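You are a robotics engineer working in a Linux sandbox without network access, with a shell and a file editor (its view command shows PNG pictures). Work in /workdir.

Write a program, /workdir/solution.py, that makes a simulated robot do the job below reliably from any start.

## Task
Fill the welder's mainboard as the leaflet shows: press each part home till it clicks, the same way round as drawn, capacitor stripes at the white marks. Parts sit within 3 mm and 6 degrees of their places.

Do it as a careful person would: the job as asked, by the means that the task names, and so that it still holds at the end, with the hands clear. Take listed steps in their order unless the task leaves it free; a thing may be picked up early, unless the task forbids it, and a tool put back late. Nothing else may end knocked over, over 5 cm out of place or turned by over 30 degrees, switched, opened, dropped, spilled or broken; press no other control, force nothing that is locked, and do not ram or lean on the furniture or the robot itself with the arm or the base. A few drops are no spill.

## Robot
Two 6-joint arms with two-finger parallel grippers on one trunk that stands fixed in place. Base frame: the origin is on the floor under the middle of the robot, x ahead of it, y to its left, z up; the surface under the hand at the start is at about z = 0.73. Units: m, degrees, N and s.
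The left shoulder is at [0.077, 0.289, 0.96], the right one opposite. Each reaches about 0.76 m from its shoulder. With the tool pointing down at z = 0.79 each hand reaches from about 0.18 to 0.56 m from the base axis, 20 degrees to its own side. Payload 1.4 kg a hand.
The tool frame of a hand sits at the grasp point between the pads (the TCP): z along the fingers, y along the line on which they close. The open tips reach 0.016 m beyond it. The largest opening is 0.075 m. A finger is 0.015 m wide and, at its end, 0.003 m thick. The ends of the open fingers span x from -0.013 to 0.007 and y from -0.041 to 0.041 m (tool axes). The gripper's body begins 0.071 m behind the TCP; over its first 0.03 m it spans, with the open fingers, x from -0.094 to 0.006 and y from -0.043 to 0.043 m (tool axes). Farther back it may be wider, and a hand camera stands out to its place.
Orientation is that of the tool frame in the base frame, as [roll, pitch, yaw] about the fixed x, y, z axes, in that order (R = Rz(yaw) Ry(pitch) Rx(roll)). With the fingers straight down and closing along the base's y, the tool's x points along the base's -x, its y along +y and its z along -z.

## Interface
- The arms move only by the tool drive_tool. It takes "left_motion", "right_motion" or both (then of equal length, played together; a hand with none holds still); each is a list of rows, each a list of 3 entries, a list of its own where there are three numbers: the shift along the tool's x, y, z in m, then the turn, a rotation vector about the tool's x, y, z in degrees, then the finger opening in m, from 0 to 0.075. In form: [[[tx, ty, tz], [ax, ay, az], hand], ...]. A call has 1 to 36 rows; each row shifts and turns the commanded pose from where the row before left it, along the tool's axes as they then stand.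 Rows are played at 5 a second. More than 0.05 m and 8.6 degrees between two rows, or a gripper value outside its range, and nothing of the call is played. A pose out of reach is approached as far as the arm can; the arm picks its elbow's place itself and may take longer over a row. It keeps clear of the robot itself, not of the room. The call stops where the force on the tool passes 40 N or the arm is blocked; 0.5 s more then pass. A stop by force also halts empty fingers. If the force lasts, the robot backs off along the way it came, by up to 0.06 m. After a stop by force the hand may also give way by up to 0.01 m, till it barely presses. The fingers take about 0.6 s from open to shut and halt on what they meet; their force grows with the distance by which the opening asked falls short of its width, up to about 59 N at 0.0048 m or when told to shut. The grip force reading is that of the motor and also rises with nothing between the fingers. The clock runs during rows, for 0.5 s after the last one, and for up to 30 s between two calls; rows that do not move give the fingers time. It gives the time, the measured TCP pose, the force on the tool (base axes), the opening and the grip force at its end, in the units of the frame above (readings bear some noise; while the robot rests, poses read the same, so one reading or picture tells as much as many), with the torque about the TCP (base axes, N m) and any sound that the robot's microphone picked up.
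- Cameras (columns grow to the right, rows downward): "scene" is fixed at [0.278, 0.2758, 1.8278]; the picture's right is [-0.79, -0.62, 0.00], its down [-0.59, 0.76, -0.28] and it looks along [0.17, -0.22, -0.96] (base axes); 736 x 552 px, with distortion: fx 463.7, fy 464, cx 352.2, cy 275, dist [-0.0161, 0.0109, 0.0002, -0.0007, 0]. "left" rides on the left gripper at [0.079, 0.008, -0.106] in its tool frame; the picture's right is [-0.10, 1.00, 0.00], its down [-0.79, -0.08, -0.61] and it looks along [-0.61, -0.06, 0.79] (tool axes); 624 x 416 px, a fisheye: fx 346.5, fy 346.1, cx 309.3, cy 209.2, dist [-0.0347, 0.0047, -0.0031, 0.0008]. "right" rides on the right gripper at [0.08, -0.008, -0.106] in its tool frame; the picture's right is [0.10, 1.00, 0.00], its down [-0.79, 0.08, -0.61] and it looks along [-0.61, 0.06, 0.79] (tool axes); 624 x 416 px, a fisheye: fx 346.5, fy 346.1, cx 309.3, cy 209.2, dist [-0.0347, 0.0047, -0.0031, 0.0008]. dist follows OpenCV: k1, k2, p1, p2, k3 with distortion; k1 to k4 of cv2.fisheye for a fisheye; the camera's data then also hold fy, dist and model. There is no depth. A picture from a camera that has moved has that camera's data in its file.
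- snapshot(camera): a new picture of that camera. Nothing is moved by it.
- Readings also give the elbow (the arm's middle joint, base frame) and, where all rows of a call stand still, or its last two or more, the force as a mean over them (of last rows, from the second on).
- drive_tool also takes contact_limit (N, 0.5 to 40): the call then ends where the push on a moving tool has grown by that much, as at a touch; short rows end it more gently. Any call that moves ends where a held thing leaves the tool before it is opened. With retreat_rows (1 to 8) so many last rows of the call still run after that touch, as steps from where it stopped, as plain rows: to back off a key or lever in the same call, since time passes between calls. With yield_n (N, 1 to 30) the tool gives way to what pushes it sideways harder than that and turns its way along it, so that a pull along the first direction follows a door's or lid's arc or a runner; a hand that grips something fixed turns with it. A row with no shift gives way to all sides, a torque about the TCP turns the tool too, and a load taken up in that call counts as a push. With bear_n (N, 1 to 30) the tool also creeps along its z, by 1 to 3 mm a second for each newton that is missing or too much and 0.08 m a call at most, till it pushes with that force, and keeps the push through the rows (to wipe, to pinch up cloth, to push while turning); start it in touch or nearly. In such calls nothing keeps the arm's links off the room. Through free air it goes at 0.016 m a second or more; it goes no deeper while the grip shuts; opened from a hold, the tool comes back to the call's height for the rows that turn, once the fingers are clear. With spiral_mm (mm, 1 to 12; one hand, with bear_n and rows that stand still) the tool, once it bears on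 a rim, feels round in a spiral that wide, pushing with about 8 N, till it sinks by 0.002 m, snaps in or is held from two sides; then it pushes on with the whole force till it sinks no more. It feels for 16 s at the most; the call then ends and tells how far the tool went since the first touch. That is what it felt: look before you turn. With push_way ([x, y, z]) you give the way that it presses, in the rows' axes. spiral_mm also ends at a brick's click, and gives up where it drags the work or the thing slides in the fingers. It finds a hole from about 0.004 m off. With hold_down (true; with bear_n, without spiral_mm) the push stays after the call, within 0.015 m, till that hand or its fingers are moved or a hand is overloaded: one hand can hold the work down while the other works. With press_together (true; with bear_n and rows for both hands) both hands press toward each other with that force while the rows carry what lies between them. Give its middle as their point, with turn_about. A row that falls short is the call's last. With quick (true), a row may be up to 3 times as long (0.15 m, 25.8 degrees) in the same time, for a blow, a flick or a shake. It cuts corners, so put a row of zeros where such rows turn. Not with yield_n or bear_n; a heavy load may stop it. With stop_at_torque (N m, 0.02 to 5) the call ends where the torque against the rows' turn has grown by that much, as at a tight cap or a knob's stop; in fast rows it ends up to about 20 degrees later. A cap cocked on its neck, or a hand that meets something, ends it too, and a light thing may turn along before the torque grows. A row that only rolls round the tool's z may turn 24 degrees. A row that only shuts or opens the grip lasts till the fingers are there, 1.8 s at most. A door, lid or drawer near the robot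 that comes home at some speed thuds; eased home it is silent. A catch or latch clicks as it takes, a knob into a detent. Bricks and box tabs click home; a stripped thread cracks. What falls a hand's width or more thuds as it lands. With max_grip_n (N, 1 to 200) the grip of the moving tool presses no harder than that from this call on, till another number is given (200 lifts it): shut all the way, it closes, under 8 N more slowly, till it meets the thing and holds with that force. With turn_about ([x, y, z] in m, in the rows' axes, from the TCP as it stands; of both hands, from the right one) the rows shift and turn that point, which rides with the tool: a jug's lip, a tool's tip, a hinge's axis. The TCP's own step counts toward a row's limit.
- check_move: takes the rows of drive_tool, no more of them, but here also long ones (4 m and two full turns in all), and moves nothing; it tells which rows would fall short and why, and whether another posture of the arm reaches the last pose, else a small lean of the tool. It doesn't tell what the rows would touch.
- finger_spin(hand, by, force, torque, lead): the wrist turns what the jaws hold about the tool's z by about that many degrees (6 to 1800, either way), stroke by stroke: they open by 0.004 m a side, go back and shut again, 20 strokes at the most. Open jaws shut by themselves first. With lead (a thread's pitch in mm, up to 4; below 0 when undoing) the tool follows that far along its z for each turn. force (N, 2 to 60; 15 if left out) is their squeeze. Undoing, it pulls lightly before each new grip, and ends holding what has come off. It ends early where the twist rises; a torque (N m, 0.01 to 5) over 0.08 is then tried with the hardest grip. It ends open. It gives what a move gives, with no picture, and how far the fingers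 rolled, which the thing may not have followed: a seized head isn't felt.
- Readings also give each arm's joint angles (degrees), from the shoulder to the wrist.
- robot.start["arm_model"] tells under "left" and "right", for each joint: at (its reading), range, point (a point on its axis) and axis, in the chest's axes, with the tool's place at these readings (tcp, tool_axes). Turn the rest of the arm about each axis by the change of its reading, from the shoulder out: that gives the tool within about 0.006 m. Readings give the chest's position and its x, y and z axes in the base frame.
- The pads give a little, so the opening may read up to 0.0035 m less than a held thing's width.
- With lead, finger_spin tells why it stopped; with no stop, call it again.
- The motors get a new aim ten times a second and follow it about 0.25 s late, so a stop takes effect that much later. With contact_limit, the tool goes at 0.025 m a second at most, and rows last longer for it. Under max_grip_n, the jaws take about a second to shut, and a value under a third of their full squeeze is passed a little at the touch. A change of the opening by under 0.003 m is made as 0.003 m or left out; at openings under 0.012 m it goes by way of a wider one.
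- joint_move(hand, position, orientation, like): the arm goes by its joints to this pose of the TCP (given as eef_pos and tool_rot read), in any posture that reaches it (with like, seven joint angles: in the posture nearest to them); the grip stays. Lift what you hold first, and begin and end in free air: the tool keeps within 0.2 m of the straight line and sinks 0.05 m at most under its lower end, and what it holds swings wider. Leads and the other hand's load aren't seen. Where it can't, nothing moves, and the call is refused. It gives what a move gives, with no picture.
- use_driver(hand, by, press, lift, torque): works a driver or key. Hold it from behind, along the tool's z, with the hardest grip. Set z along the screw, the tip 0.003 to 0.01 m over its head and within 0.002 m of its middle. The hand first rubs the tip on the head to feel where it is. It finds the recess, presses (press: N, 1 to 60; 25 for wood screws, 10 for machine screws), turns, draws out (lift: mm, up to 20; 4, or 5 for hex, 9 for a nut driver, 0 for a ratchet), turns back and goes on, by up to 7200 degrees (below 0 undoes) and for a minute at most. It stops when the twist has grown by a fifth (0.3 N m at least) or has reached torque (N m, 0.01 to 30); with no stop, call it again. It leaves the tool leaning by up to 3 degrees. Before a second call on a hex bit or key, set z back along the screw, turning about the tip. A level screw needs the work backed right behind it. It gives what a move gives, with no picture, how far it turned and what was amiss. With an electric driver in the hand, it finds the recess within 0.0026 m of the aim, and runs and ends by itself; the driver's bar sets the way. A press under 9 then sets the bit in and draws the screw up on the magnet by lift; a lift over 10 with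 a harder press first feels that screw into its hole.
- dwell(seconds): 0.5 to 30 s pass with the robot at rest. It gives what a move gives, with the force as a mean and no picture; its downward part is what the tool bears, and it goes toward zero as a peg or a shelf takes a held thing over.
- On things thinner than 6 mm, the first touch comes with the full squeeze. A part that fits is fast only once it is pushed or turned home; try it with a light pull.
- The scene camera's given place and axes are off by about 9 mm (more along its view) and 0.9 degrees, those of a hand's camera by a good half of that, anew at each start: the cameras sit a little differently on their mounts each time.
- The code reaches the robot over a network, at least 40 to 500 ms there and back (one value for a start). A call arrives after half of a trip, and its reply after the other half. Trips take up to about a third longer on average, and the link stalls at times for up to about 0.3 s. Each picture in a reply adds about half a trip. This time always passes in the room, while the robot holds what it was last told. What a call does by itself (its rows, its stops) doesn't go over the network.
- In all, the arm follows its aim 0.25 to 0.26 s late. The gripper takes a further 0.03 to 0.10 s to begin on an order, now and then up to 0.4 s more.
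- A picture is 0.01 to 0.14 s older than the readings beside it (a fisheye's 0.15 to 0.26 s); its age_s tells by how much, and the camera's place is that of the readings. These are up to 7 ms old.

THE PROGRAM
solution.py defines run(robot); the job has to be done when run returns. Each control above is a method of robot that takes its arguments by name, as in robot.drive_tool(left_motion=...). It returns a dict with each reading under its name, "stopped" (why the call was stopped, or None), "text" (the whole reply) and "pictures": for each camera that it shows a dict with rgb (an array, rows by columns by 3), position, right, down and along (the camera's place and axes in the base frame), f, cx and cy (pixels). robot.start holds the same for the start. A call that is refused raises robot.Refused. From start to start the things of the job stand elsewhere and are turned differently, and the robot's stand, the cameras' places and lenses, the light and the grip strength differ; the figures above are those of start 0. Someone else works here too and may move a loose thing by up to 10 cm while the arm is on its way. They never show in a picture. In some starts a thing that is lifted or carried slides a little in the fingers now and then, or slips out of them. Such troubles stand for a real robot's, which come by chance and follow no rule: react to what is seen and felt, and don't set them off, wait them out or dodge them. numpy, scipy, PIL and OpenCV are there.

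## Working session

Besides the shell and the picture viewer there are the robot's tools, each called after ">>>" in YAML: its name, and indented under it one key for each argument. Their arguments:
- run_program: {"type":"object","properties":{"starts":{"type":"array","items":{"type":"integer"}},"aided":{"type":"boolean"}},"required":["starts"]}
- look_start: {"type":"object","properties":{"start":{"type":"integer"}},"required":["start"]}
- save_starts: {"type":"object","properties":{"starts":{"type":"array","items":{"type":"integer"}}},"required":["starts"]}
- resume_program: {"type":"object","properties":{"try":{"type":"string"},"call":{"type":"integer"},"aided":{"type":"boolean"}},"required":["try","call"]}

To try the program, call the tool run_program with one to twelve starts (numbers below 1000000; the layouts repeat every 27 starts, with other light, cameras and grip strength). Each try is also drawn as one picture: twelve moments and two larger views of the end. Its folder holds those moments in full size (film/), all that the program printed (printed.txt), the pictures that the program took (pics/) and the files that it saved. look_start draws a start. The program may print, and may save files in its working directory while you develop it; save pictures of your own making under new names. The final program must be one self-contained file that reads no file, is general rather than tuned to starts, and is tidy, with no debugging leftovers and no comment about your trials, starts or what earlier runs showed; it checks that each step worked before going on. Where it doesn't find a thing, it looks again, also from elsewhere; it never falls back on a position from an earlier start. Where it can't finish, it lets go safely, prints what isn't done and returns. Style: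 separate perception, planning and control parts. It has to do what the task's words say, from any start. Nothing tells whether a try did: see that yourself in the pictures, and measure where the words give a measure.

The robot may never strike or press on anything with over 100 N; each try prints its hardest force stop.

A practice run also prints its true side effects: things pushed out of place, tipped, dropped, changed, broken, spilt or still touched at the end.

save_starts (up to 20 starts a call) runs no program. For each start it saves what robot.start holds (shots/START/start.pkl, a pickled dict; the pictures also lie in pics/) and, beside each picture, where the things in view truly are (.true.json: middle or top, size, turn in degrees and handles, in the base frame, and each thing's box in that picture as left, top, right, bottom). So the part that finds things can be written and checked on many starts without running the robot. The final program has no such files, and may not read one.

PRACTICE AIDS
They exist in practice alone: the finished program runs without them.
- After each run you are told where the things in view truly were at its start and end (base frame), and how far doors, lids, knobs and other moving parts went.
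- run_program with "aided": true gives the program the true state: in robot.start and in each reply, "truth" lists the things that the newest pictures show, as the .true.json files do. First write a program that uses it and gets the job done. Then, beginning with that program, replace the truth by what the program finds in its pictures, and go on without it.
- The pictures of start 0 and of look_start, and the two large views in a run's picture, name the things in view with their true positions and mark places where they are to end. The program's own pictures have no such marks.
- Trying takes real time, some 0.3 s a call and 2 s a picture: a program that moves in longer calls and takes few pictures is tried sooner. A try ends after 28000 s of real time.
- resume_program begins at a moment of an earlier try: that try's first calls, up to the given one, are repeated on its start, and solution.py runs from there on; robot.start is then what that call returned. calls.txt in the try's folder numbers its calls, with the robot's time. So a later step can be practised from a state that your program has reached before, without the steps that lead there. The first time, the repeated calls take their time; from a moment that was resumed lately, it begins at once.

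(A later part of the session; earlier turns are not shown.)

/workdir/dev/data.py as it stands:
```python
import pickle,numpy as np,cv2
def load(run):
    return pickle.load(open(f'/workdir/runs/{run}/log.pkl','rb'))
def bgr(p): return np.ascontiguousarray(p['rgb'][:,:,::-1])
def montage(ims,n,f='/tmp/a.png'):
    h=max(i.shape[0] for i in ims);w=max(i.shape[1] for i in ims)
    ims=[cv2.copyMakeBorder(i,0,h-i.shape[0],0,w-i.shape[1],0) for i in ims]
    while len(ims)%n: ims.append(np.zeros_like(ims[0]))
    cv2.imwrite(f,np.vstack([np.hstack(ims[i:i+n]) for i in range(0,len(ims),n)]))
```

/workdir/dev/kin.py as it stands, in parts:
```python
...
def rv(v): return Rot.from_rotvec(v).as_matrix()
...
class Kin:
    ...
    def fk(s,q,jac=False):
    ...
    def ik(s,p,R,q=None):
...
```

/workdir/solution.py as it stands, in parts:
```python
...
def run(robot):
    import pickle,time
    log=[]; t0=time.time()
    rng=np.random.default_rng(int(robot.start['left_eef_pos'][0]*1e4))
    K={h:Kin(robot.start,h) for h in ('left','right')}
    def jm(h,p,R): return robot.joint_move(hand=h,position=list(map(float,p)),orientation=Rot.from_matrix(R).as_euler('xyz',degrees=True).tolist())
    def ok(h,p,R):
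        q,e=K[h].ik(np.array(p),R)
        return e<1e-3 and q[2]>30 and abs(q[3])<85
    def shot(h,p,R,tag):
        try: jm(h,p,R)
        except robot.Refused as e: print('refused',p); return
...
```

View /tmp/a.png

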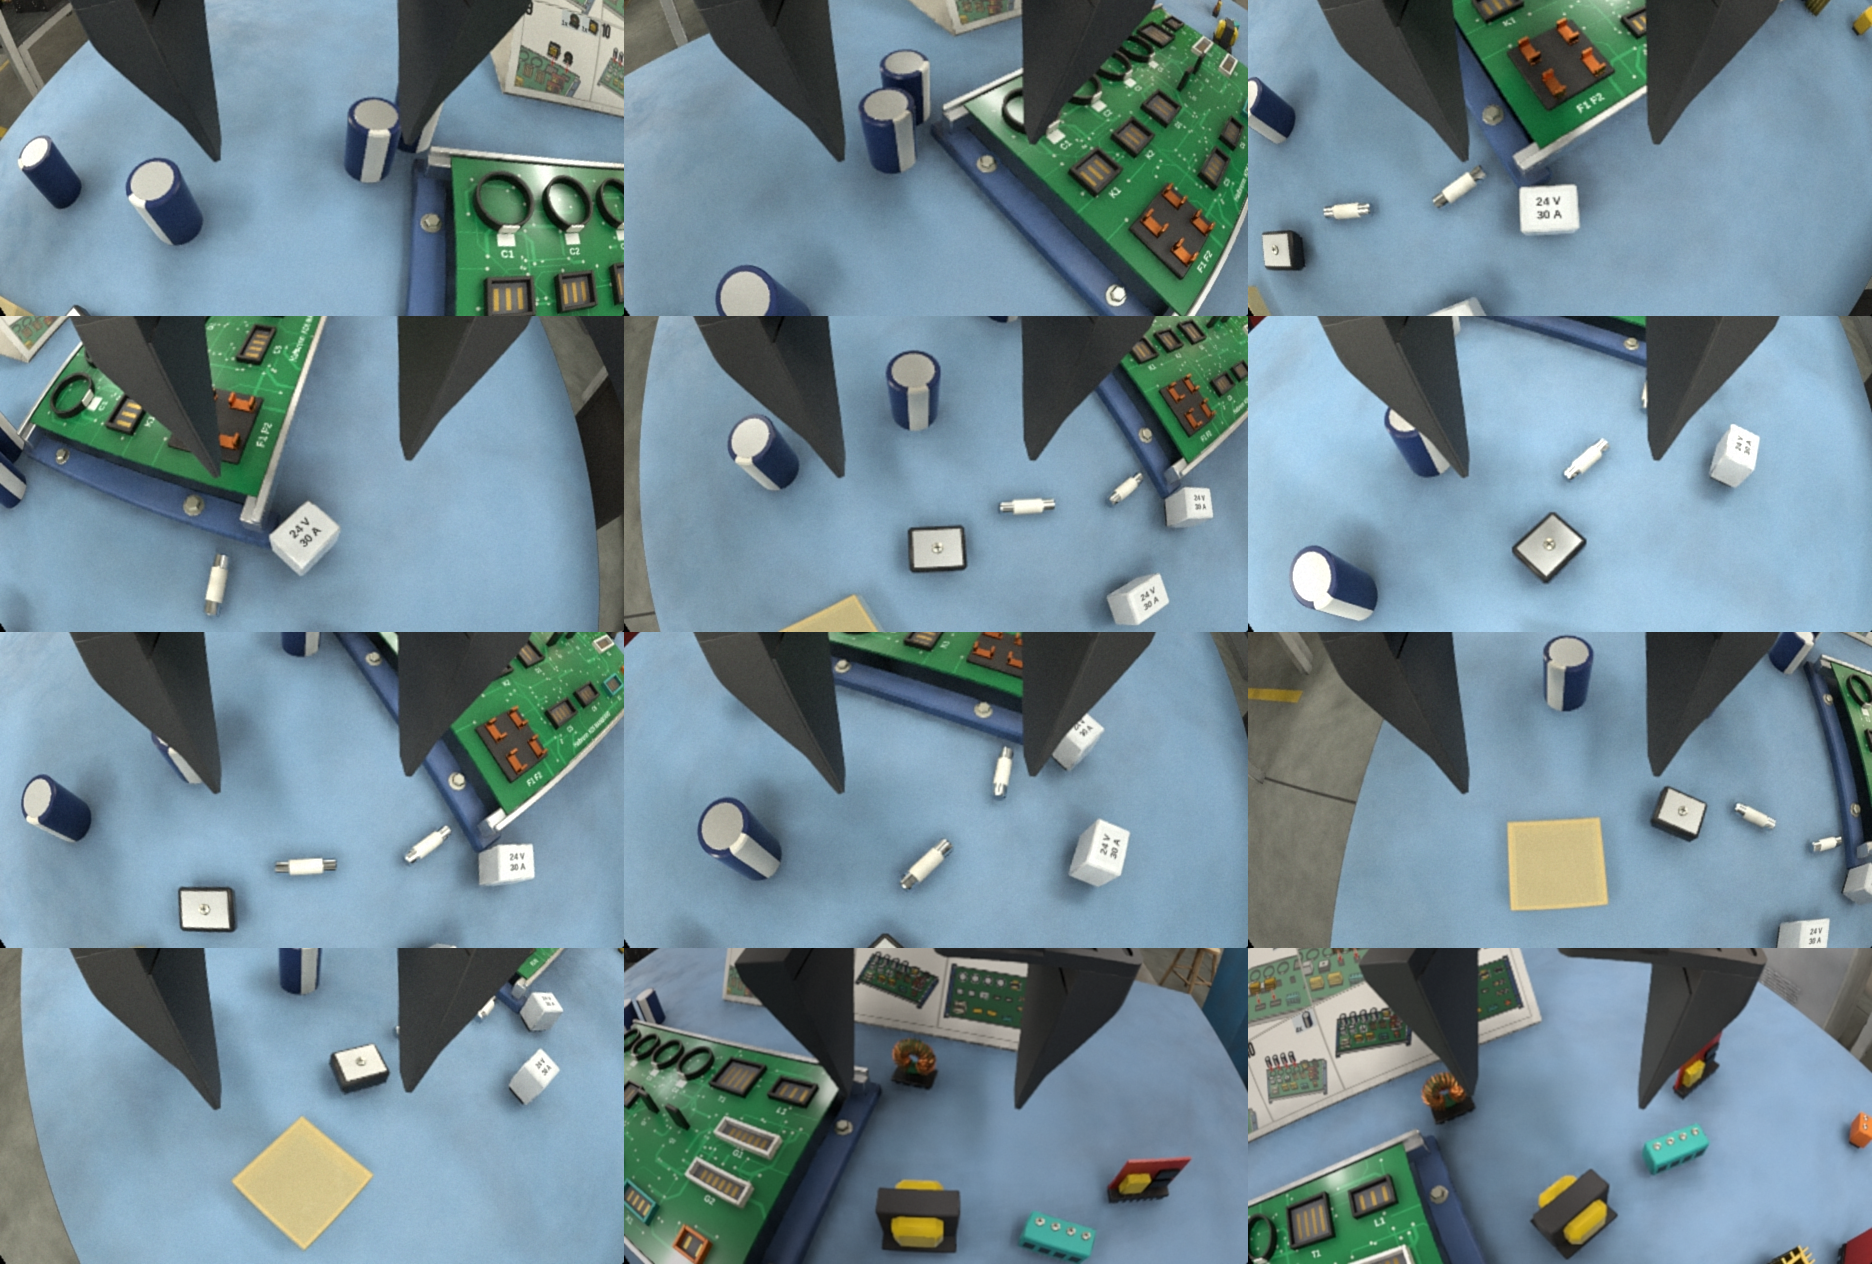

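View /tmp/b.png

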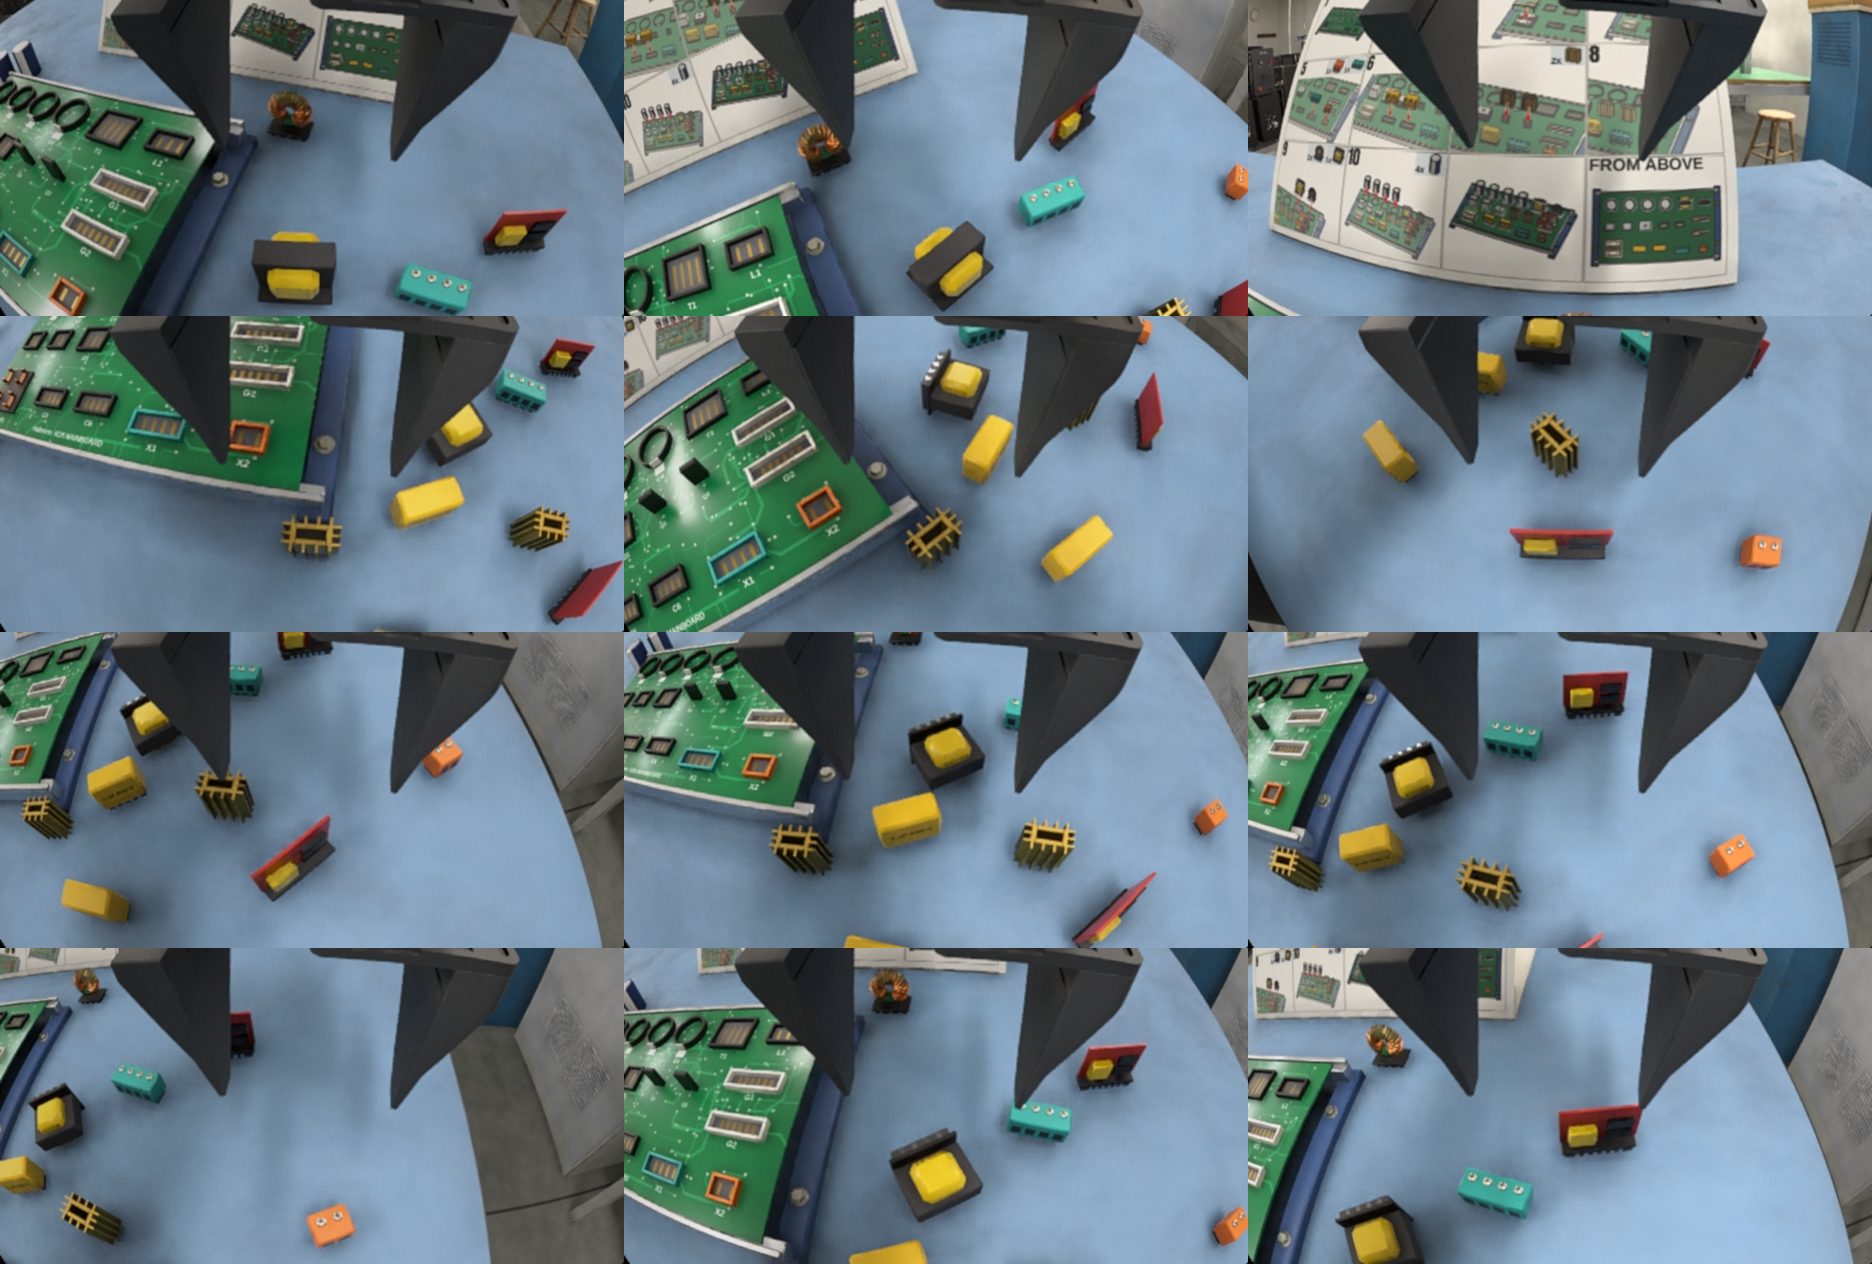

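```bash
cd /workdir
cat > dev/sfm.py <<'E'
import sys; sys.path.insert(0,'/workdir/dev')
from data import *
from scipy.spatial.transform import Rotation as Rot
from scipy.optimize import least_squares
from scipy.sparse import lil_matrix
K=np.array([[346.5,0,309.3],[0,346.1,209.2],[0,0,1]]);D=np.array([-0.0347,0.0047,-0.0031,0.0008])
def proj(X):
    r=np.hypot(X[...,0],X[...,1])+1e-12; th=np.arctan2(r,X[...,2]); t2=th*th
    d=th*(1+t2*(D[0]+t2*(D[1]+t2*(D[2]+t2*D[3]))))/r
    return np.stack([K[0,0]*X[...,0]*d+K[0,2],K[1,1]*X[...,1]*d+K[1,2]],-1)
def campose(p):
    R=np.array([p['right'],p['down'],p['along']]).T
    return Rot.from_matrix(R).as_matrix(),np.array(p['position'])
def ortho(im,R,t,X):
    uv=proj((X-t)@R).astype(np.float32)
    return cv2.remap(im,uv[...,0],uv[...,1],cv2.INTER_CUBIC),uv
if __name__=='__main__':
    views=[]
    for run in ('006_start0','006_start1','006_start4'):
        st,log=load(run)
        for i,l in enumerate(log):
            if l[1]=='board': views.append((run,i,l))
    s=0.0005
    xs=np.arange(0.72,0.36,-s); ys=np.arange(0.28,-0.28,-s)
    X=np.stack(list(np.meshgrid(xs,ys,indexing='ij'))+[np.full((len(xs),len(ys)),0.752)],-1)
    sift=cv2.SIFT_create(contrastThreshold=0.02); F=[]
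    for run,i,l in views:
        R,t=campose(l[5]); im=bgr(l[5]); o,uv=ortho(im,R,t,X)
        b=cv2.GaussianBlur(o,(0,0),4).astype(int)
        m=((b[...,1]-np.maximum(b[...,0],b[...,2])>12)).astype(np.uint8)
        dark=(cv2.GaussianBlur(o,(0,0),1.5)[...,1]<55).astype(np.uint8)
        m=m&(1-cv2.dilate(dark,np.ones((13,13))))
        m&=((t[2]-0.752)/np.linalg.norm(X-t,axis=-1)>0.33)
        kp,de=sift.detectAndCompute(cv2.cvtColor(o,cv2.COLOR_BGR2GRAY),m)
        p=np.array([k.pt for k in kp],np.float32).reshape(-1,2)
        if len(p)<10: F.append(None); continue
        p=p-0.25
        F.append((p,de,cv2.remap(uv,p[:,:1].copy(),p[:,1:].copy(),cv2.INTER_LINEAR)[:,0]))
    bf=cv2.BFMatcher(); pairs=[]
    for a in range(len(F)):
        for b in range(a+1,len(F)):
            if F[a] is None or F[b] is None: continue
            m=[x for x,y in bf.knnMatch(F[a][1],F[b][1],2) if x.distance<0.75*y.distance]
            if len(m)<12: continue
            ia=np.array([x.queryIdx for x in m]);ib=np.array([x.trainIdx for x in m])
            H,k=cv2.findHomography(F[a][0][ia],F[b][0][ib],cv2.RANSAC,1.5)
            if H is None or k.sum()<14: continue
            k=k.ravel()>0
            pairs.append((a,b,F[a][2][ia[k]],F[b][2][ib[k]]))
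    print(len(pairs),sum(len(p[2]) for p in pairs))
    pickle.dump(([(r,i) for r,i,l in views],[campose(l[5]) for r,i,l in views],pairs),open('/workdir/dev/pairs.pkl','wb'))
E
time python3 dev/sfm.py; python3 -c "
import pickle,numpy as np
v,p,pairs=pickle.load(open('dev/pairs.pkl','rb'))
c=np.zeros((3,3),int)
for a,b,_,_ in pairs: c[a//40,b//40]+=1
print(c, np.bincount([x for a,b,_,_ in pairs for x in (a,b)],minlength=120))"
```

```text
4420 204927
[[ 481  908 1031]
 [   0  410  985]
 [   0    0  605]] [ 81  68  59 100  50  52  79  95  78  93  88 102 101 100  71  44 100  99
 102 106  92  19  42   0  61  72  76  83  54  52  90  38  16  80 101  69
  72  67  69  80  88  80  92  55  30  51  45  46  79   2  43  87  96  86
  72  71  62  29  36  31 100  48 108  86  94 107  87  96 101  85  98  73
  90  57  53  43  88  19   2  97  90  52 105  65  94  90  79  97  89  86
  86  74  78  74  80  75  91  90  79  94  93  94  85 101  93  90  37  97
  59  76 102  97  22  40  72  54  92  70  89  95]
real	1m51.104s
user	2m15.865s
sys	0m5.301s
```

```bash
cd /workdir; cat > dev/ba.py <<'E'
from sfm import *
import scipy.sparse as sp
v,P,pairs=pickle.load(open('/workdir/dev/pairs.pkl','rb'))
def ray(uv):
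    u=cv2.fisheye.undistortPoints(uv.reshape(-1,1,2).astype(float),K,D).reshape(-1,2)
    u=np.c_[u,np.ones(len(u))]; return u/np.linalg.norm(u,axis=1)[:,None]
rng=np.random.default_rng(0)
A=[];B=[];ra=[];rb=[]
for a,b,ua,ub in pairs:
    k=rng.permutation(len(ua))[:20]
    A+=[a]*len(k);B+=[b]*len(k);ra.append(ray(ua[k]));rb.append(ray(ub[k]))
A=np.array(A);B=np.array(B);ra=np.vstack(ra);rb=np.vstack(rb)
R=np.array([p[0] for p in P]);T=np.array([p[1] for p in P])-[0,0,0.752]; R0=R.copy();T0=T.copy()
def hitp(R,T,r):
    d=np.einsum('nij,nj->ni',R,r); lam=-T[:,2]/d[:,2]; return T+d*lam[:,None],d,lam
def res(Ra,Ta,Rb,Tb):
    Xa,_,_=hitp(Ra,Ta,ra); Xb,_,_=hitp(Rb,Tb,rb); X=(Xa+Xb)/2
    o=[]
    for RR,TT,r in((Ra,Ta,ra),(Rb,Tb,rb)):
        d=np.einsum('nji,nj->ni',RR,X-TT); d/=np.linalg.norm(d,axis=1)[:,None]; o.append((d-r)*346)
    return np.hstack(o)
N=len(P);n=len(A)
for it in range(14):
    r=res(R[A],T[A],R[B],T[B]); e=np.linalg.norm(r,axis=1); c=max(0.5,np.median(e)*2); w=1/np.sqrt(1+(e/c)**2)
    J=np.zeros((n,6,12))
    for k in range(6):
        d=np.zeros(6);d[k]=1e-6; dR=Rot.from_rotvec(d[:3]).as_matrix()
        J[:,:,k]=(res(dR@R[A],T[A]+d[3:],R[B],T[B])-r)/1e-6
        J[:,:,k+6]=(res(R[A],T[A],dR@R[B],T[B]+d[3:])-r)/1e-6
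    J*=w[:,None,None]
    cols=np.hstack([A[:,None]*6+np.arange(6),B[:,None]*6+np.arange(6)])
    Js=sp.csr_matrix((J.ravel(),(np.repeat(np.arange(n*6),12),np.repeat(cols[:,None,:],6,1).ravel())),shape=(n*6,N*6))
    H=(Js.T@Js).toarray(); g=Js.T@(r*w[:,None]).ravel()
    pw=np.tile([1,1,1,10,10,100.],N)*1
    pr=np.hstack([Rot.from_matrix(R@R0.transpose(0,2,1)).as_rotvec(),T-T0]).ravel()
    d=-np.linalg.solve(H+np.diag(pw**2),g+pw**2*pr).reshape(N,6)
    R=Rot.from_rotvec(d[:,:3]).as_matrix()@R;T=T+d[:,3:]
    print(it,np.median(e))
cnt=np.bincount(np.r_[A,B],minlength=N)
pickle.dump((v,R,T,R0,T0,cnt),open('/workdir/dev/ba.pkl','wb'))
np.set_printoptions(precision=1,suppress=True,linewidth=200)
for g in range(6):
    k=np.arange(g*20,g*20+20);k=k[cnt[k]>300]
    a=T0[k]-T0[k].mean(0);b=T[k]-T[k].mean(0); rot=Rot.align_vectors(b,a)[0]
    sc=(rot.apply(a)*b).sum()/(a*a).sum()
    dr=Rot.from_matrix(R[k]@R0[k].transpose(0,2,1)).as_rotvec(degrees=True)
    print(g,len(k),'scale %.4f'%sc,'rot',rot.as_rotvec(degrees=True),'res',(rot.apply(a)*sc-b).std(0)*1000,'dT',(T[k]-T0[k]).mean(0)*1000,'dR',dr.mean(0),dr.std(0))
E
cd dev; time python3 ba.py | tail -8
```

```text
12 0.21190853439801155
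13 0.211908234920089
0 20 scale 1.0255 rot [0.4 0.3 0.5] res [2.1 2.1 0.8] dT [ 8.1  4.5 -1. ] dR [-0.7  2.   2.5] [0.3 0.4 0.3]
1 18 scale 1.0556 rot [-0.7  1.5  0.6] res [2.7 2.4 1.6] dT [-6.5 -4.8  7.8] dR [ 2.4 -0.5 -1.3] [0.4 0.5 0.5]
2 19 scale 1.0276 rot [ 0.5 -0.2  1.4] res [2.  2.8 3. ] dT [  3.5  -2.8 -11.2] dR [ 1.6 -3.2 -0.2] [0.3 0.3 0.5]
3 19 scale 1.0464 rot [-0.8  0.8  0.4] res [1.4 0.9 0.9] dT [ 1.9 -6.4  1.2] dR [ 0.8  0.1 -1.5] [0.6 0.4 0.3]
4 20 scale 1.0536 rot [ 1.8  0.8 -0.1] res [2.  2.3 1.7] dT [-5.8  6.7  5.1] dR [ 2.3  0.7 -0.3] [0.3 0.3 0.3]
5 20 scale 1.0333 rot [-0.6  0.1  1.3] res [1.1 1.3 1.3] dT [ 0.8  0.2 -4.7] dR [ 0.  -1.7  1.4] [0.3 0.2 0.3]
real	0m9.055s
user	0m8.325s
sys	0m0.716s
```

```bash
cd /workdir/dev; cat > errfit.py <<'E'
from sfm import *
from kin import *
np.set_printoptions(precision=2,suppress=True,linewidth=200)
v,R,T,R0,T0,cnt=pickle.load(open('ba.pkl','rb'))
T0=T0+[0,0,0.752]
runs=sorted(set(r for r,i in v)); L={r:load(r) for r in runs}
G=[]
for n,(r,i) in enumerate(v):
    if cnt[n]<500: continue
    st,log=L[r]; h,tag,pc,Rc,rep,pic=log[i]; k=Kin(st,h)
    q=np.array(rep[h+'_joint angles'])[k.idx]; x,Rt,J,P=k.fk(q,True)
    qc,_=k.ik(pc,Rc,q)
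    xr=np.array(rep[h+'_eef_pos']);Rr=Rot.from_euler('xyz',rep[h+'_tool_rot'],degrees=True).as_matrix()
    # gravity torque proxy
    m=[(0.5*(P[1]+P[2]),1.2,1),(0.5*(P[2]+P[3]),1.0,2),(P[3]+0.45*(x-P[3]),1.3,5)]
    tau=np.array([sum(mm*np.cross(c-P[j],[0,0,-9.8])@J[3:,j] for c,mm,last in m if j<=last) for j in range(6)])
    G.append(dict(run=runs.index(r),h=int(h=='right'),J=J,x=xr,Rr=Rr,Rc=R0[n],Tc=T0[n],R=R[n],T=T[n],tau=tau,e=qc-q,q=q))
def model(p,use):
    sc=1+p[0]; zb=p[1]; B=p[2:11].reshape(3,3); Q=p[11:47].reshape(3,2,6); H=p[47:83].reshape(3,2,6); fl=p[83:89]; bl=p[89:95]; pl=p[95:97]
    o=[]
    for g in G:
        dq=Q[g['run'],g['h']]*use[0]+fl*g['tau']*use[1]*0.1+bl*np.clip(g['e']/0.4,-1,1)*use[2]
        tw=g['J']@dq; dR=rv(tw[3:]); he=H[g['run'],g['h']]
        Rc=dR@g['Rr']@rv(he[3:])@g['Rr'].T@g['Rc']; Tc=g['x']+tw[:3]+dR@(g['Tc']-g['x']+g['Rr']@he[:3])
        b=B[g['run']]; Rb=rv([0,0,b[2]]); c=np.array([.54,0,0])
        Rt=Rb@g['R']; Tt=Rb@(g['T']/sc-c)+c+[b[0],b[1],0.752+zb]
        o.append(np.r_[(Tt-Tc)*1000,Rot.from_matrix(Rt@Rc.T).as_rotvec(degrees=True)*5])
    return np.array(o)
for use in ((0,0,0),(1,0,0),(1,1,0),(1,1,1)):
    f=lambda p:np.r_[model(p,use).ravel(),p[11:47]/0.03*.5,(p[47:83].reshape(6,6)/[.005,.005,.005,.04,.04,.04]).ravel()*.5,p[83:]]
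    s=least_squares(f,np.zeros(97),max_nfev=6); p=s.x
    print(use,'rms',model(p,use).std(0)/[1,1,1,5,5,5],'scale',p[0],'z',p[1]+.752)
    print(np.c_[np.degrees(p[11:47].reshape(6,6)),p[47:83].reshape(6,6)*[1000,1000,1000,57,57,57]],'\nflex',np.degrees(p[83:89])*.1,'bl',np.degrees(p[89:95]),'board',(p[2:11].reshape(3,3)*[1000,1000,57]).ravel())
E
time python3 errfit.py
```

```text
(0, 0, 0) rms [1.15 1.08 1.53 0.63 0.45 0.3 ] scale 0.045667819543627135 z 0.7646142376662757
[[ -0.     0.    -0.     0.     0.    -0.    -8.67  -3.65  -0.69   0.12   1.91  -2.33]
 [ -0.    -0.     0.     0.     0.     0.     1.91  -2.65 -15.26  -1.47  -0.66   2.55]
 [  0.    -0.    -0.     0.    -0.    -0.    -4.69  -2.08   8.31  -1.07  -2.94   1.57]
 [ -0.     0.    -0.    -0.     0.     0.    -4.07   0.99  -4.97  -0.09   0.15   2.65]
 [  0.     0.     0.     0.     0.    -0.     1.13  -2.6  -10.3   -1.8    0.86   1.32]
 [  0.    -0.    -0.    -0.    -0.    -0.    -2.22  -1.38   1.1   -0.39  -1.47  -0.86]] 
flex [0. 0. 0. 0. 0. 0.] bl [0. 0. 0. 0. 0. 0.] board [15.61 -4.7  -0.42 18.23  1.76 -0.89 17.48 -5.95 -0.41]
(1, 0, 0) rms [0.64 0.78 0.61 0.15 0.17 0.2 ] scale 0.04411964026467968 z 0.7625107252101225
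[[ -1.4    0.53  -0.22   1.11  -0.63   1.93  -8.04  -1.49  -0.36   0.36   0.47   0.16]
 [  0.37   0.02   0.36  -1.86  -0.7    0.3    0.16  -1.65 -15.33  -0.38   0.29   1.86]
 [  1.57   0.1   -0.15  -2.37   2.53  -1.82  -4.69  -5.15   6.78  -0.21   0.07  -0.32]
 [ -1.14   0.13   0.22  -0.01   0.29   1.69  -1.09  -5.08  -5.91  -0.56   0.04   0.83]
 [ -0.66   0.2   -0.04   1.37   1.32  -0.57   3.52  -1.08  -9.42  -0.19   0.04   0.35]
 [  1.57   0.22  -0.35  -1.76   1.24  -1.24  -2.76   0.43   0.09  -0.26   0.57   0.7 ]] 
flex [0. 0. 0. 0. 0. 0.] bl [0. 0. 0. 0. 0. 0.] board [ 17.41   3.57   0.15  19.19 -10.17  -1.81  16.61   6.25   0.48]
(1, 1, 0) rms [0.61 0.74 0.61 0.14 0.11 0.19] scale 0.045144979397710644 z 0.7622485250549502
[[ -1.34   0.49  -0.43   1.12  -0.75   1.15  -7.54  -2.92   0.73   0.23   0.42  -0.68]
 [  0.36  -0.07   0.15  -1.8   -0.74   0.6    0.87  -2.3  -14.04  -0.32   0.23   1.63]
 [  1.63   0.06  -0.4   -2.35   2.49  -0.83  -4.3   -3.01   8.03  -0.27   0.04   0.59]
 [ -1.16   0.1   -0.01   0.04   0.14   0.99  -0.4   -3.55  -4.75  -0.4   -0.03   1.62]
 [ -0.68   0.15  -0.28   1.44   1.35  -0.59   4.25  -1.12  -8.35  -0.18   0.05   0.29]
 [  1.64   0.16  -0.58  -1.7    1.19  -0.35  -2.56  -1.33   1.34  -0.18   0.56  -0.11]] 
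flex [-0.   -0.    0.03  0.5   0.54 -1.79] bl [0. 0. 0. 0. 0. 0.] board [ 17.37   3.3    0.12  19.41 -10.47  -1.87  16.71   6.76   0.51]
(1, 1, 1) rms [0.35 0.35 0.58 0.12 0.07 0.09] scale 0.039416579203971895 z 0.7615305698385639
[[ -1.41  -0.23   0.04   1.22  -0.82   1.11  -6.94  -2.91   1.52   0.21   0.35  -0.69]
 [  0.37  -0.73   0.56  -1.62  -0.83   0.71   1.12  -2.09 -13.2   -0.33   0.08   1.47]
 [  1.6   -0.66   0.22  -2.33   2.41  -0.1   -4.77  -2.17   8.71  -0.22  -0.1    1.43]
 [ -1.24  -0.42   0.29   0.12   0.09   0.9    0.1   -3.49  -4.95  -0.4   -0.13   1.73]
 [ -0.74  -0.25  -0.01   1.43   1.4   -0.52   4.97  -0.36  -9.24  -0.07   0.     0.51]
 [  1.6   -0.36  -0.13  -1.64   1.1   -0.11  -2.44  -1.28   1.01  -0.2    0.37  -0.25]] 
flex [-0.    0.05 -0.02  0.46  0.15 -1.01] bl [-0.22 -0.07 -0.01 -0.05 -0.12 -0.05] board [ 14.35   3.87   0.18  16.74 -10.86  -1.94  13.79   6.84   0.41]
real	0m22.690s
user	0m24.271s
sys	0m0.216s
```

```bash
cd /workdir/dev
cat > ortho.py <<'E'
from sfm import *
v,R,T,R0,T0,cnt=pickle.load(open('ba.pkl','rb'))
T=T/1.042
L={r:load(r) for r in set(r for r,i in v)}
s=0.00022
xs=np.arange(0.655,0.39,-s); ys=np.arange(0.215,-0.215,-s)
X=np.stack(list(np.meshgrid(xs,ys,indexing='ij'))+[np.zeros((len(xs),len(ys)))],-1).astype(np.float32)
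acc=np.zeros(X.shape);W=np.zeros(X.shape[:2])
for n,(r,i) in enumerate(v):
    if cnt[n]<500: continue
    im=bgr(L[r][1][i][5]); o,uv=ortho(im,R[n].astype(np.float32),T[n].astype(np.float32),X)
    d=np.linalg.norm(X-T[n].astype(np.float32),axis=-1)
    w=(T[n][2]/d)**8/d**4*((uv[...,0]>2)&(uv[...,0]<621)&(uv[...,1]>2)&(uv[...,1]<150))
    acc+=o*w[...,None];W+=w
o=(acc/(W[...,None]+1e-9)).astype(np.uint8)
cv2.imwrite('ortho.png',o); print(o.shape)
E
time python3 ortho.py
```

```text
(1205, 1955, 3)
real	0m24.023s
user	0m24.322s
sys	0m2.014s
```

View /workdir/dev/ortho.png

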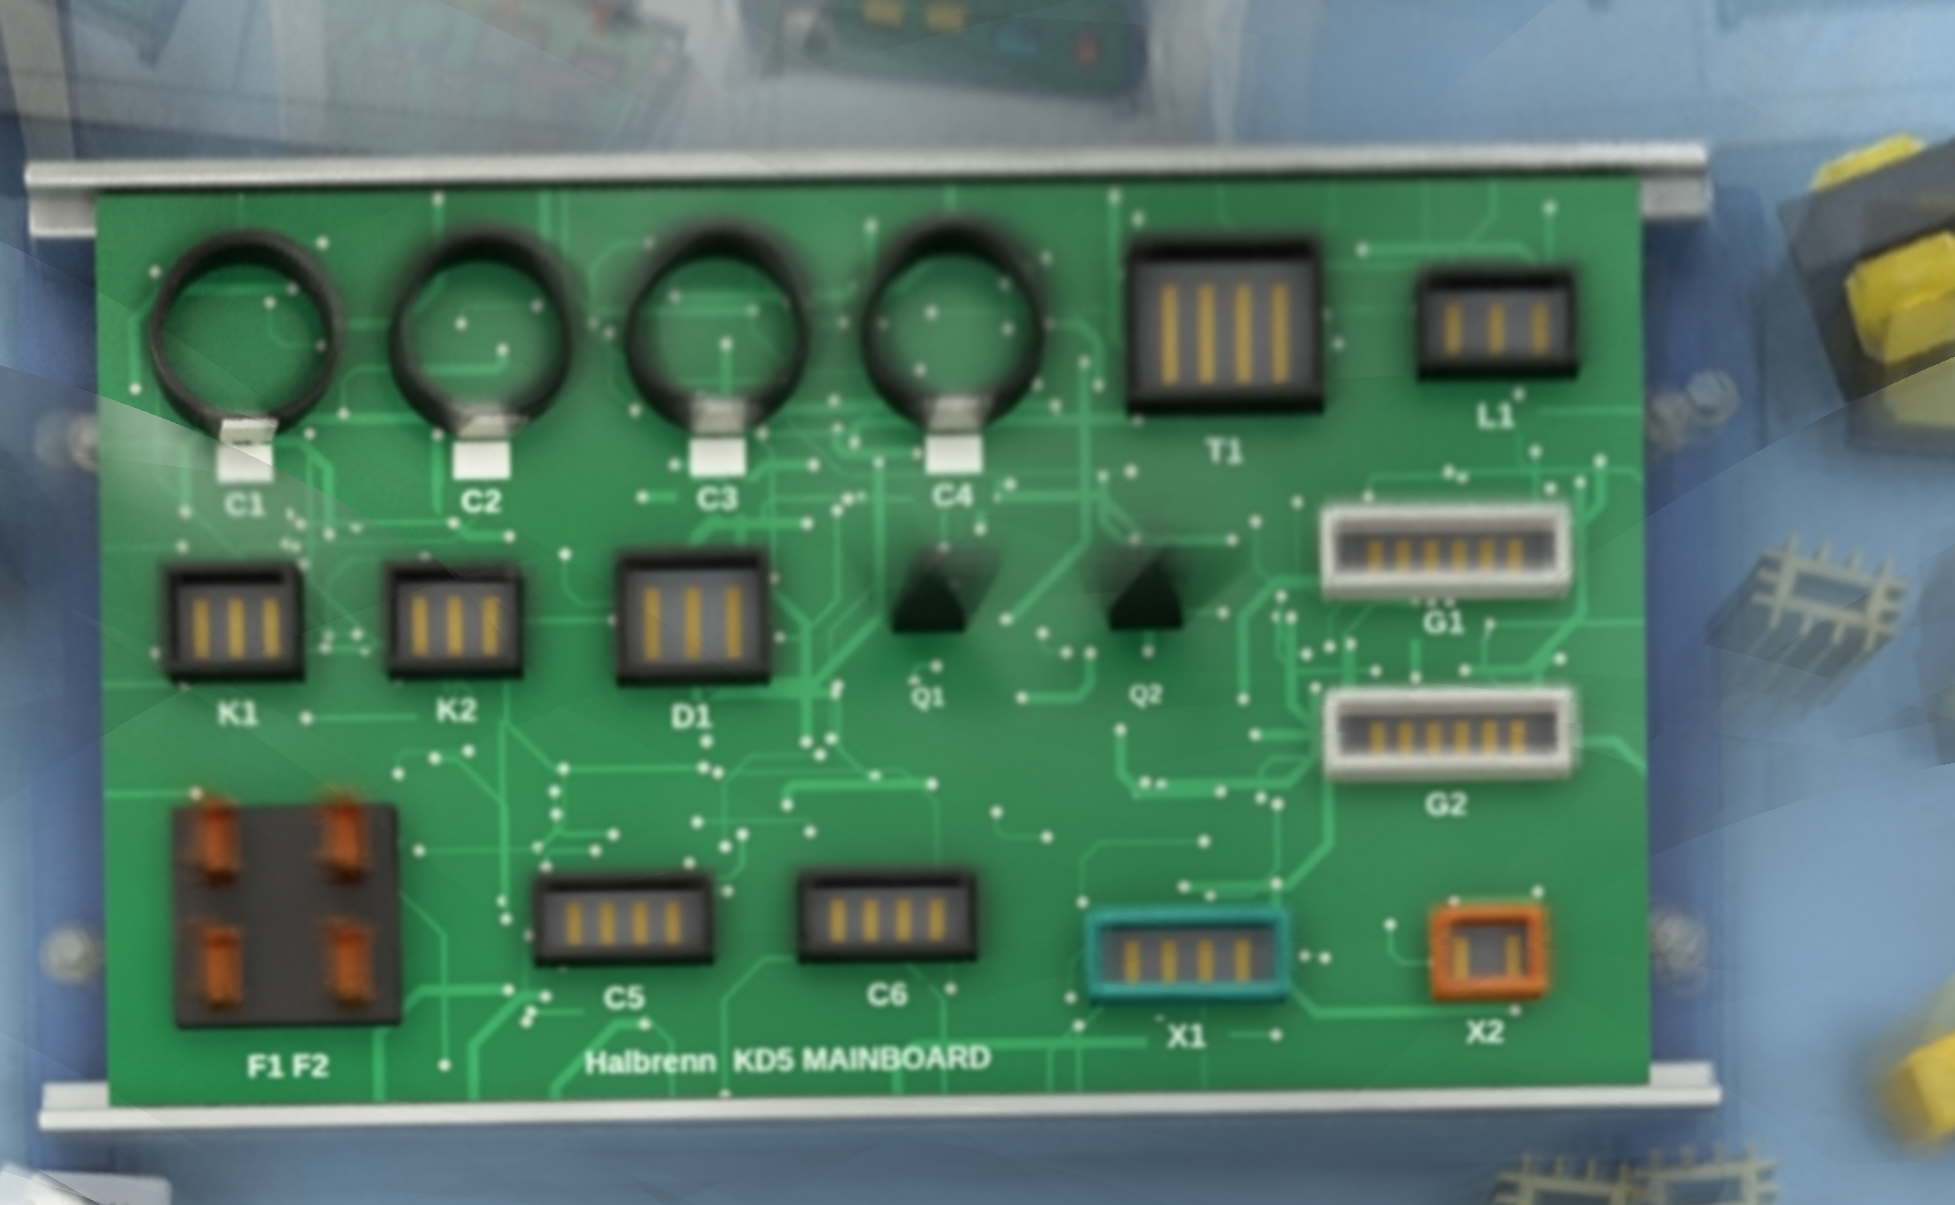

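```bash
cd /workdir/dev; cat > boardviews.py <<'E'
from sfm import *
v,R,T,R0,T0,cnt=pickle.load(open('/workdir/dev/ba.pkl','rb'))
T=T/1.0405
s=0.00022*1.042/1.0405
c=np.array([0.655*1.042/1.0405-639.5*s,0.215*1.042/1.0405-874.5*s,0])
Rb=Rot.from_euler('z',-90+0.62,degrees=True).as_matrix()
R=Rb.T@R; T=(T-c)@Rb
L={r:load(r) for r in set(r for r,i in v)}
VIEWS=[(bgr(L[r][1][i][5]),R[n],T[n],r,i) for n,(r,i) in enumerate(v) if cnt[n]>500]
def zoom(im,R,t,X,half=0.035,W=460):
    z=X-t; d=np.linalg.norm(z); z=z/d; x=np.cross(z,[0,0,1]); x/=np.linalg.norm(x); y=np.cross(z,x)
    g=np.linspace(-half,half,W); P=X+g[None,:,None]*x+g[:,None,None]*y
    uv=proj((P-t)@R).astype(np.float32)
    return cv2.remap(im,uv[...,0],uv[...,1],cv2.INTER_LANCZOS4)
if __name__=='__main__':
    ims=[]
    for X in ((-130,-60),(-138,66),(12,4),(126,-23),(134,-72),(-56,-62)):
        X=np.array([*X,4])/1000
        c=[]
        for im,R_,t,r,i in VIEWS:
            uv=proj((X-t)@R_)
            if 60<uv[0]<560 and 40<uv[1]<130: c.append((np.linalg.norm(X-t),(t[2]/np.linalg.norm(X-t)),im,R_,t))
        c.sort(key=lambda a:a[0]); c=c[:8]
        a=c[0]; b=min(c[1:],key=lambda a:a[1])
        for k in (a,b): ims.append(zoom(*k[2:],X))
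    montage(ims,4)
E
python3 boardviews.py
```

```text
(no output)
```

View /tmp/a.png

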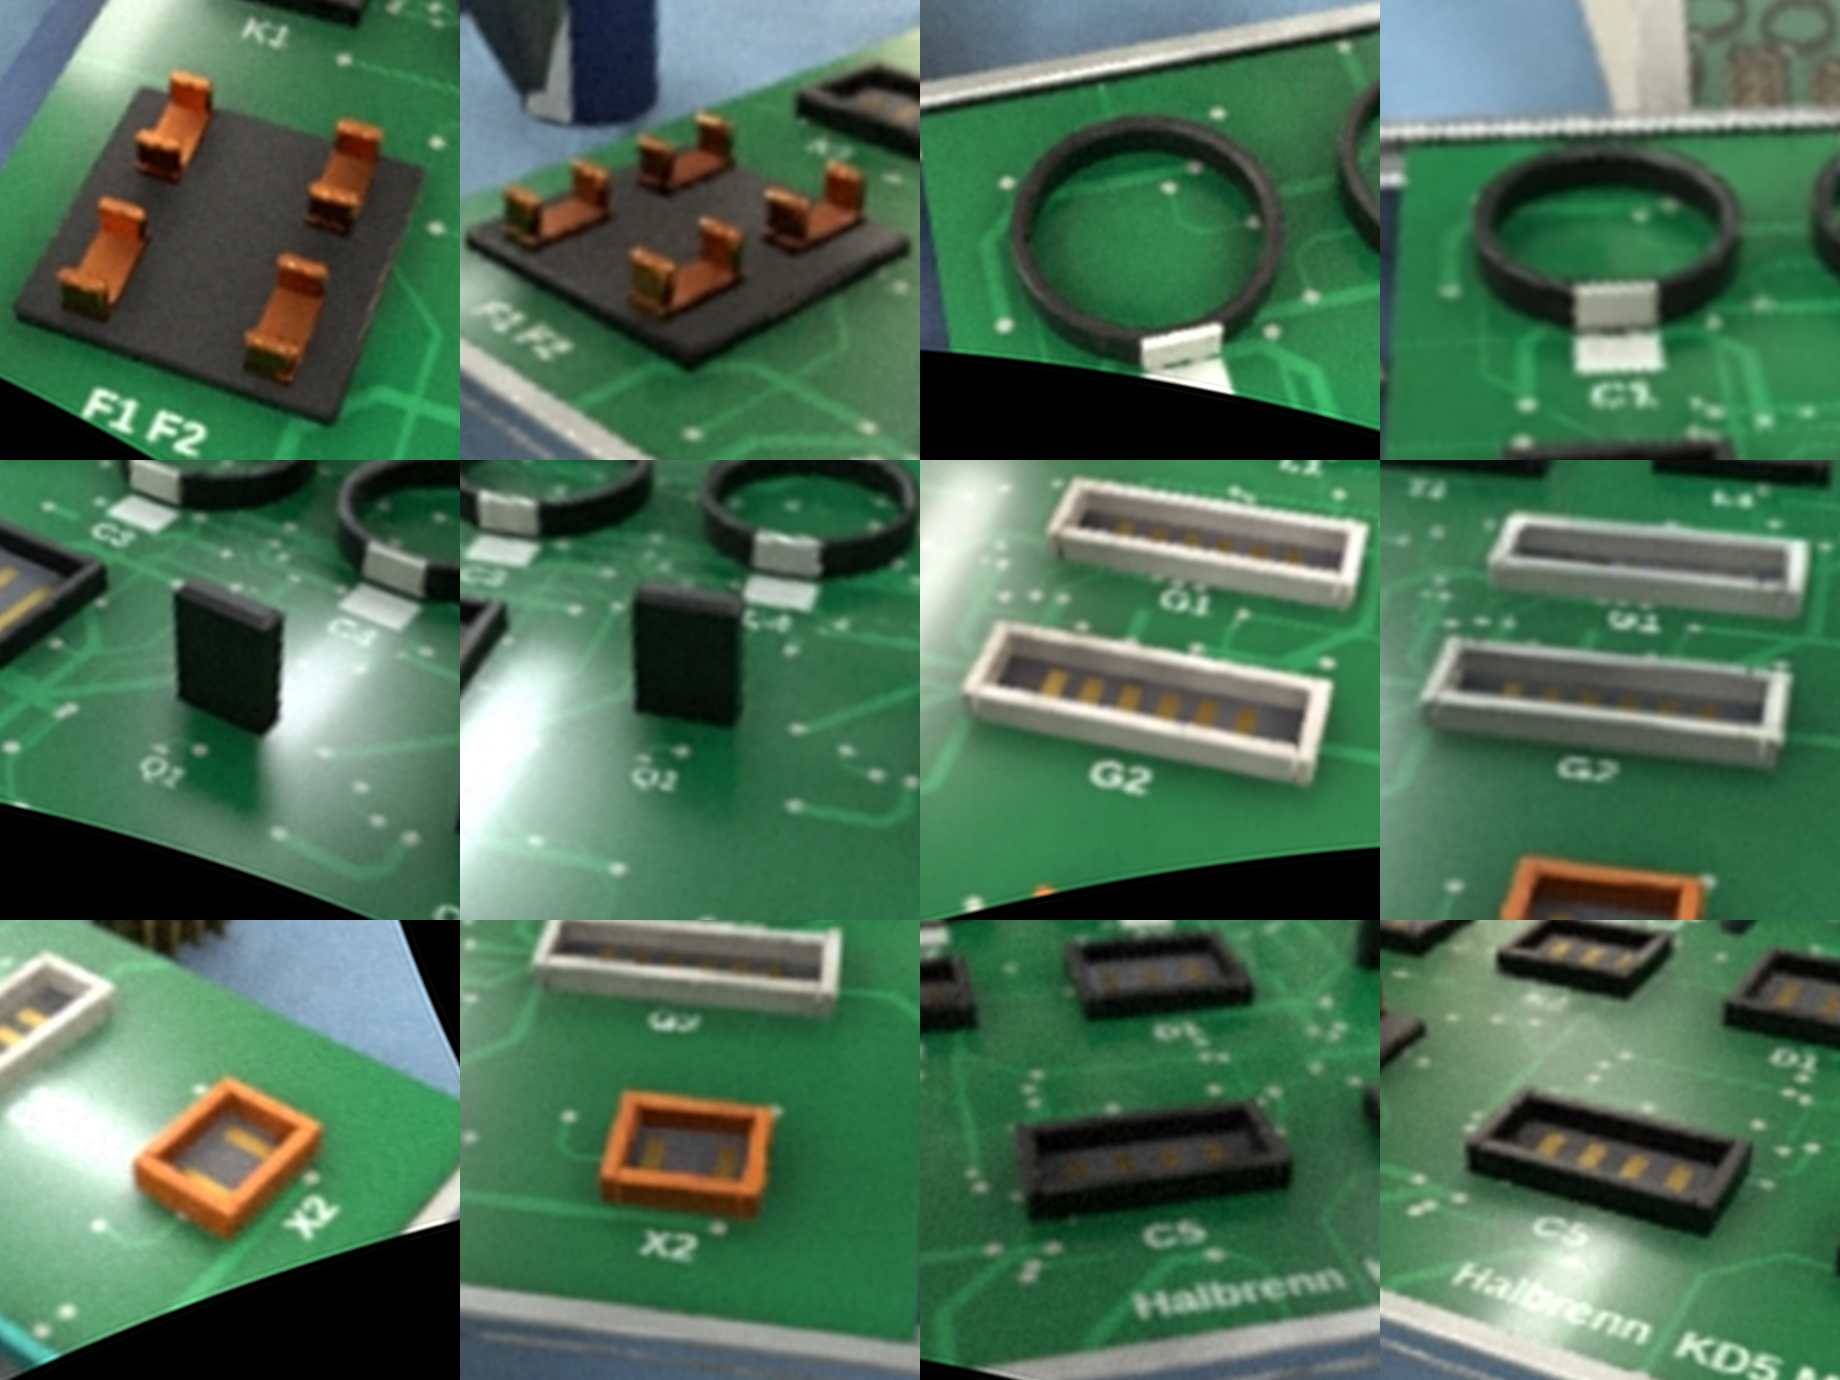

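```bash
cd /workdir/dev; cat > partzoom.py <<'E'
from boardviews import *
names=['bus capacitor','auxiliary transformer','mains choke','plug-in relay','diode bridge','clip-on heat sink','gate driver card','board fuse','fuse cover']
ims=[]
for nm in names:
    c=[]
    for r in L:
        for h,tag,p,Rc,rep,pic in L[r][1]:
            R_,t=campose(pic)
            for th in rep['truth']:
                if th['name']!=nm or th['tilt']>5: continue
                X=np.array(th['centre']); uv=proj((X-t)@R_); d=np.linalg.norm(X-t)
                if 60<uv[0]<560 and 50<uv[1]<165 : c.append((d,(t[2]-X[2])/d,bgr(pic),R_,t,X))
    c.sort(key=lambda a:a[0])
    a=c[0]; b=min(c[1:12],key=lambda a:a[1])
    for k in (a,b): ims.append(zoom(*k[2:],half=0.042,W=330))
montage(ims,6)
E
python3 partzoom.py
```

```text
(no output)
```

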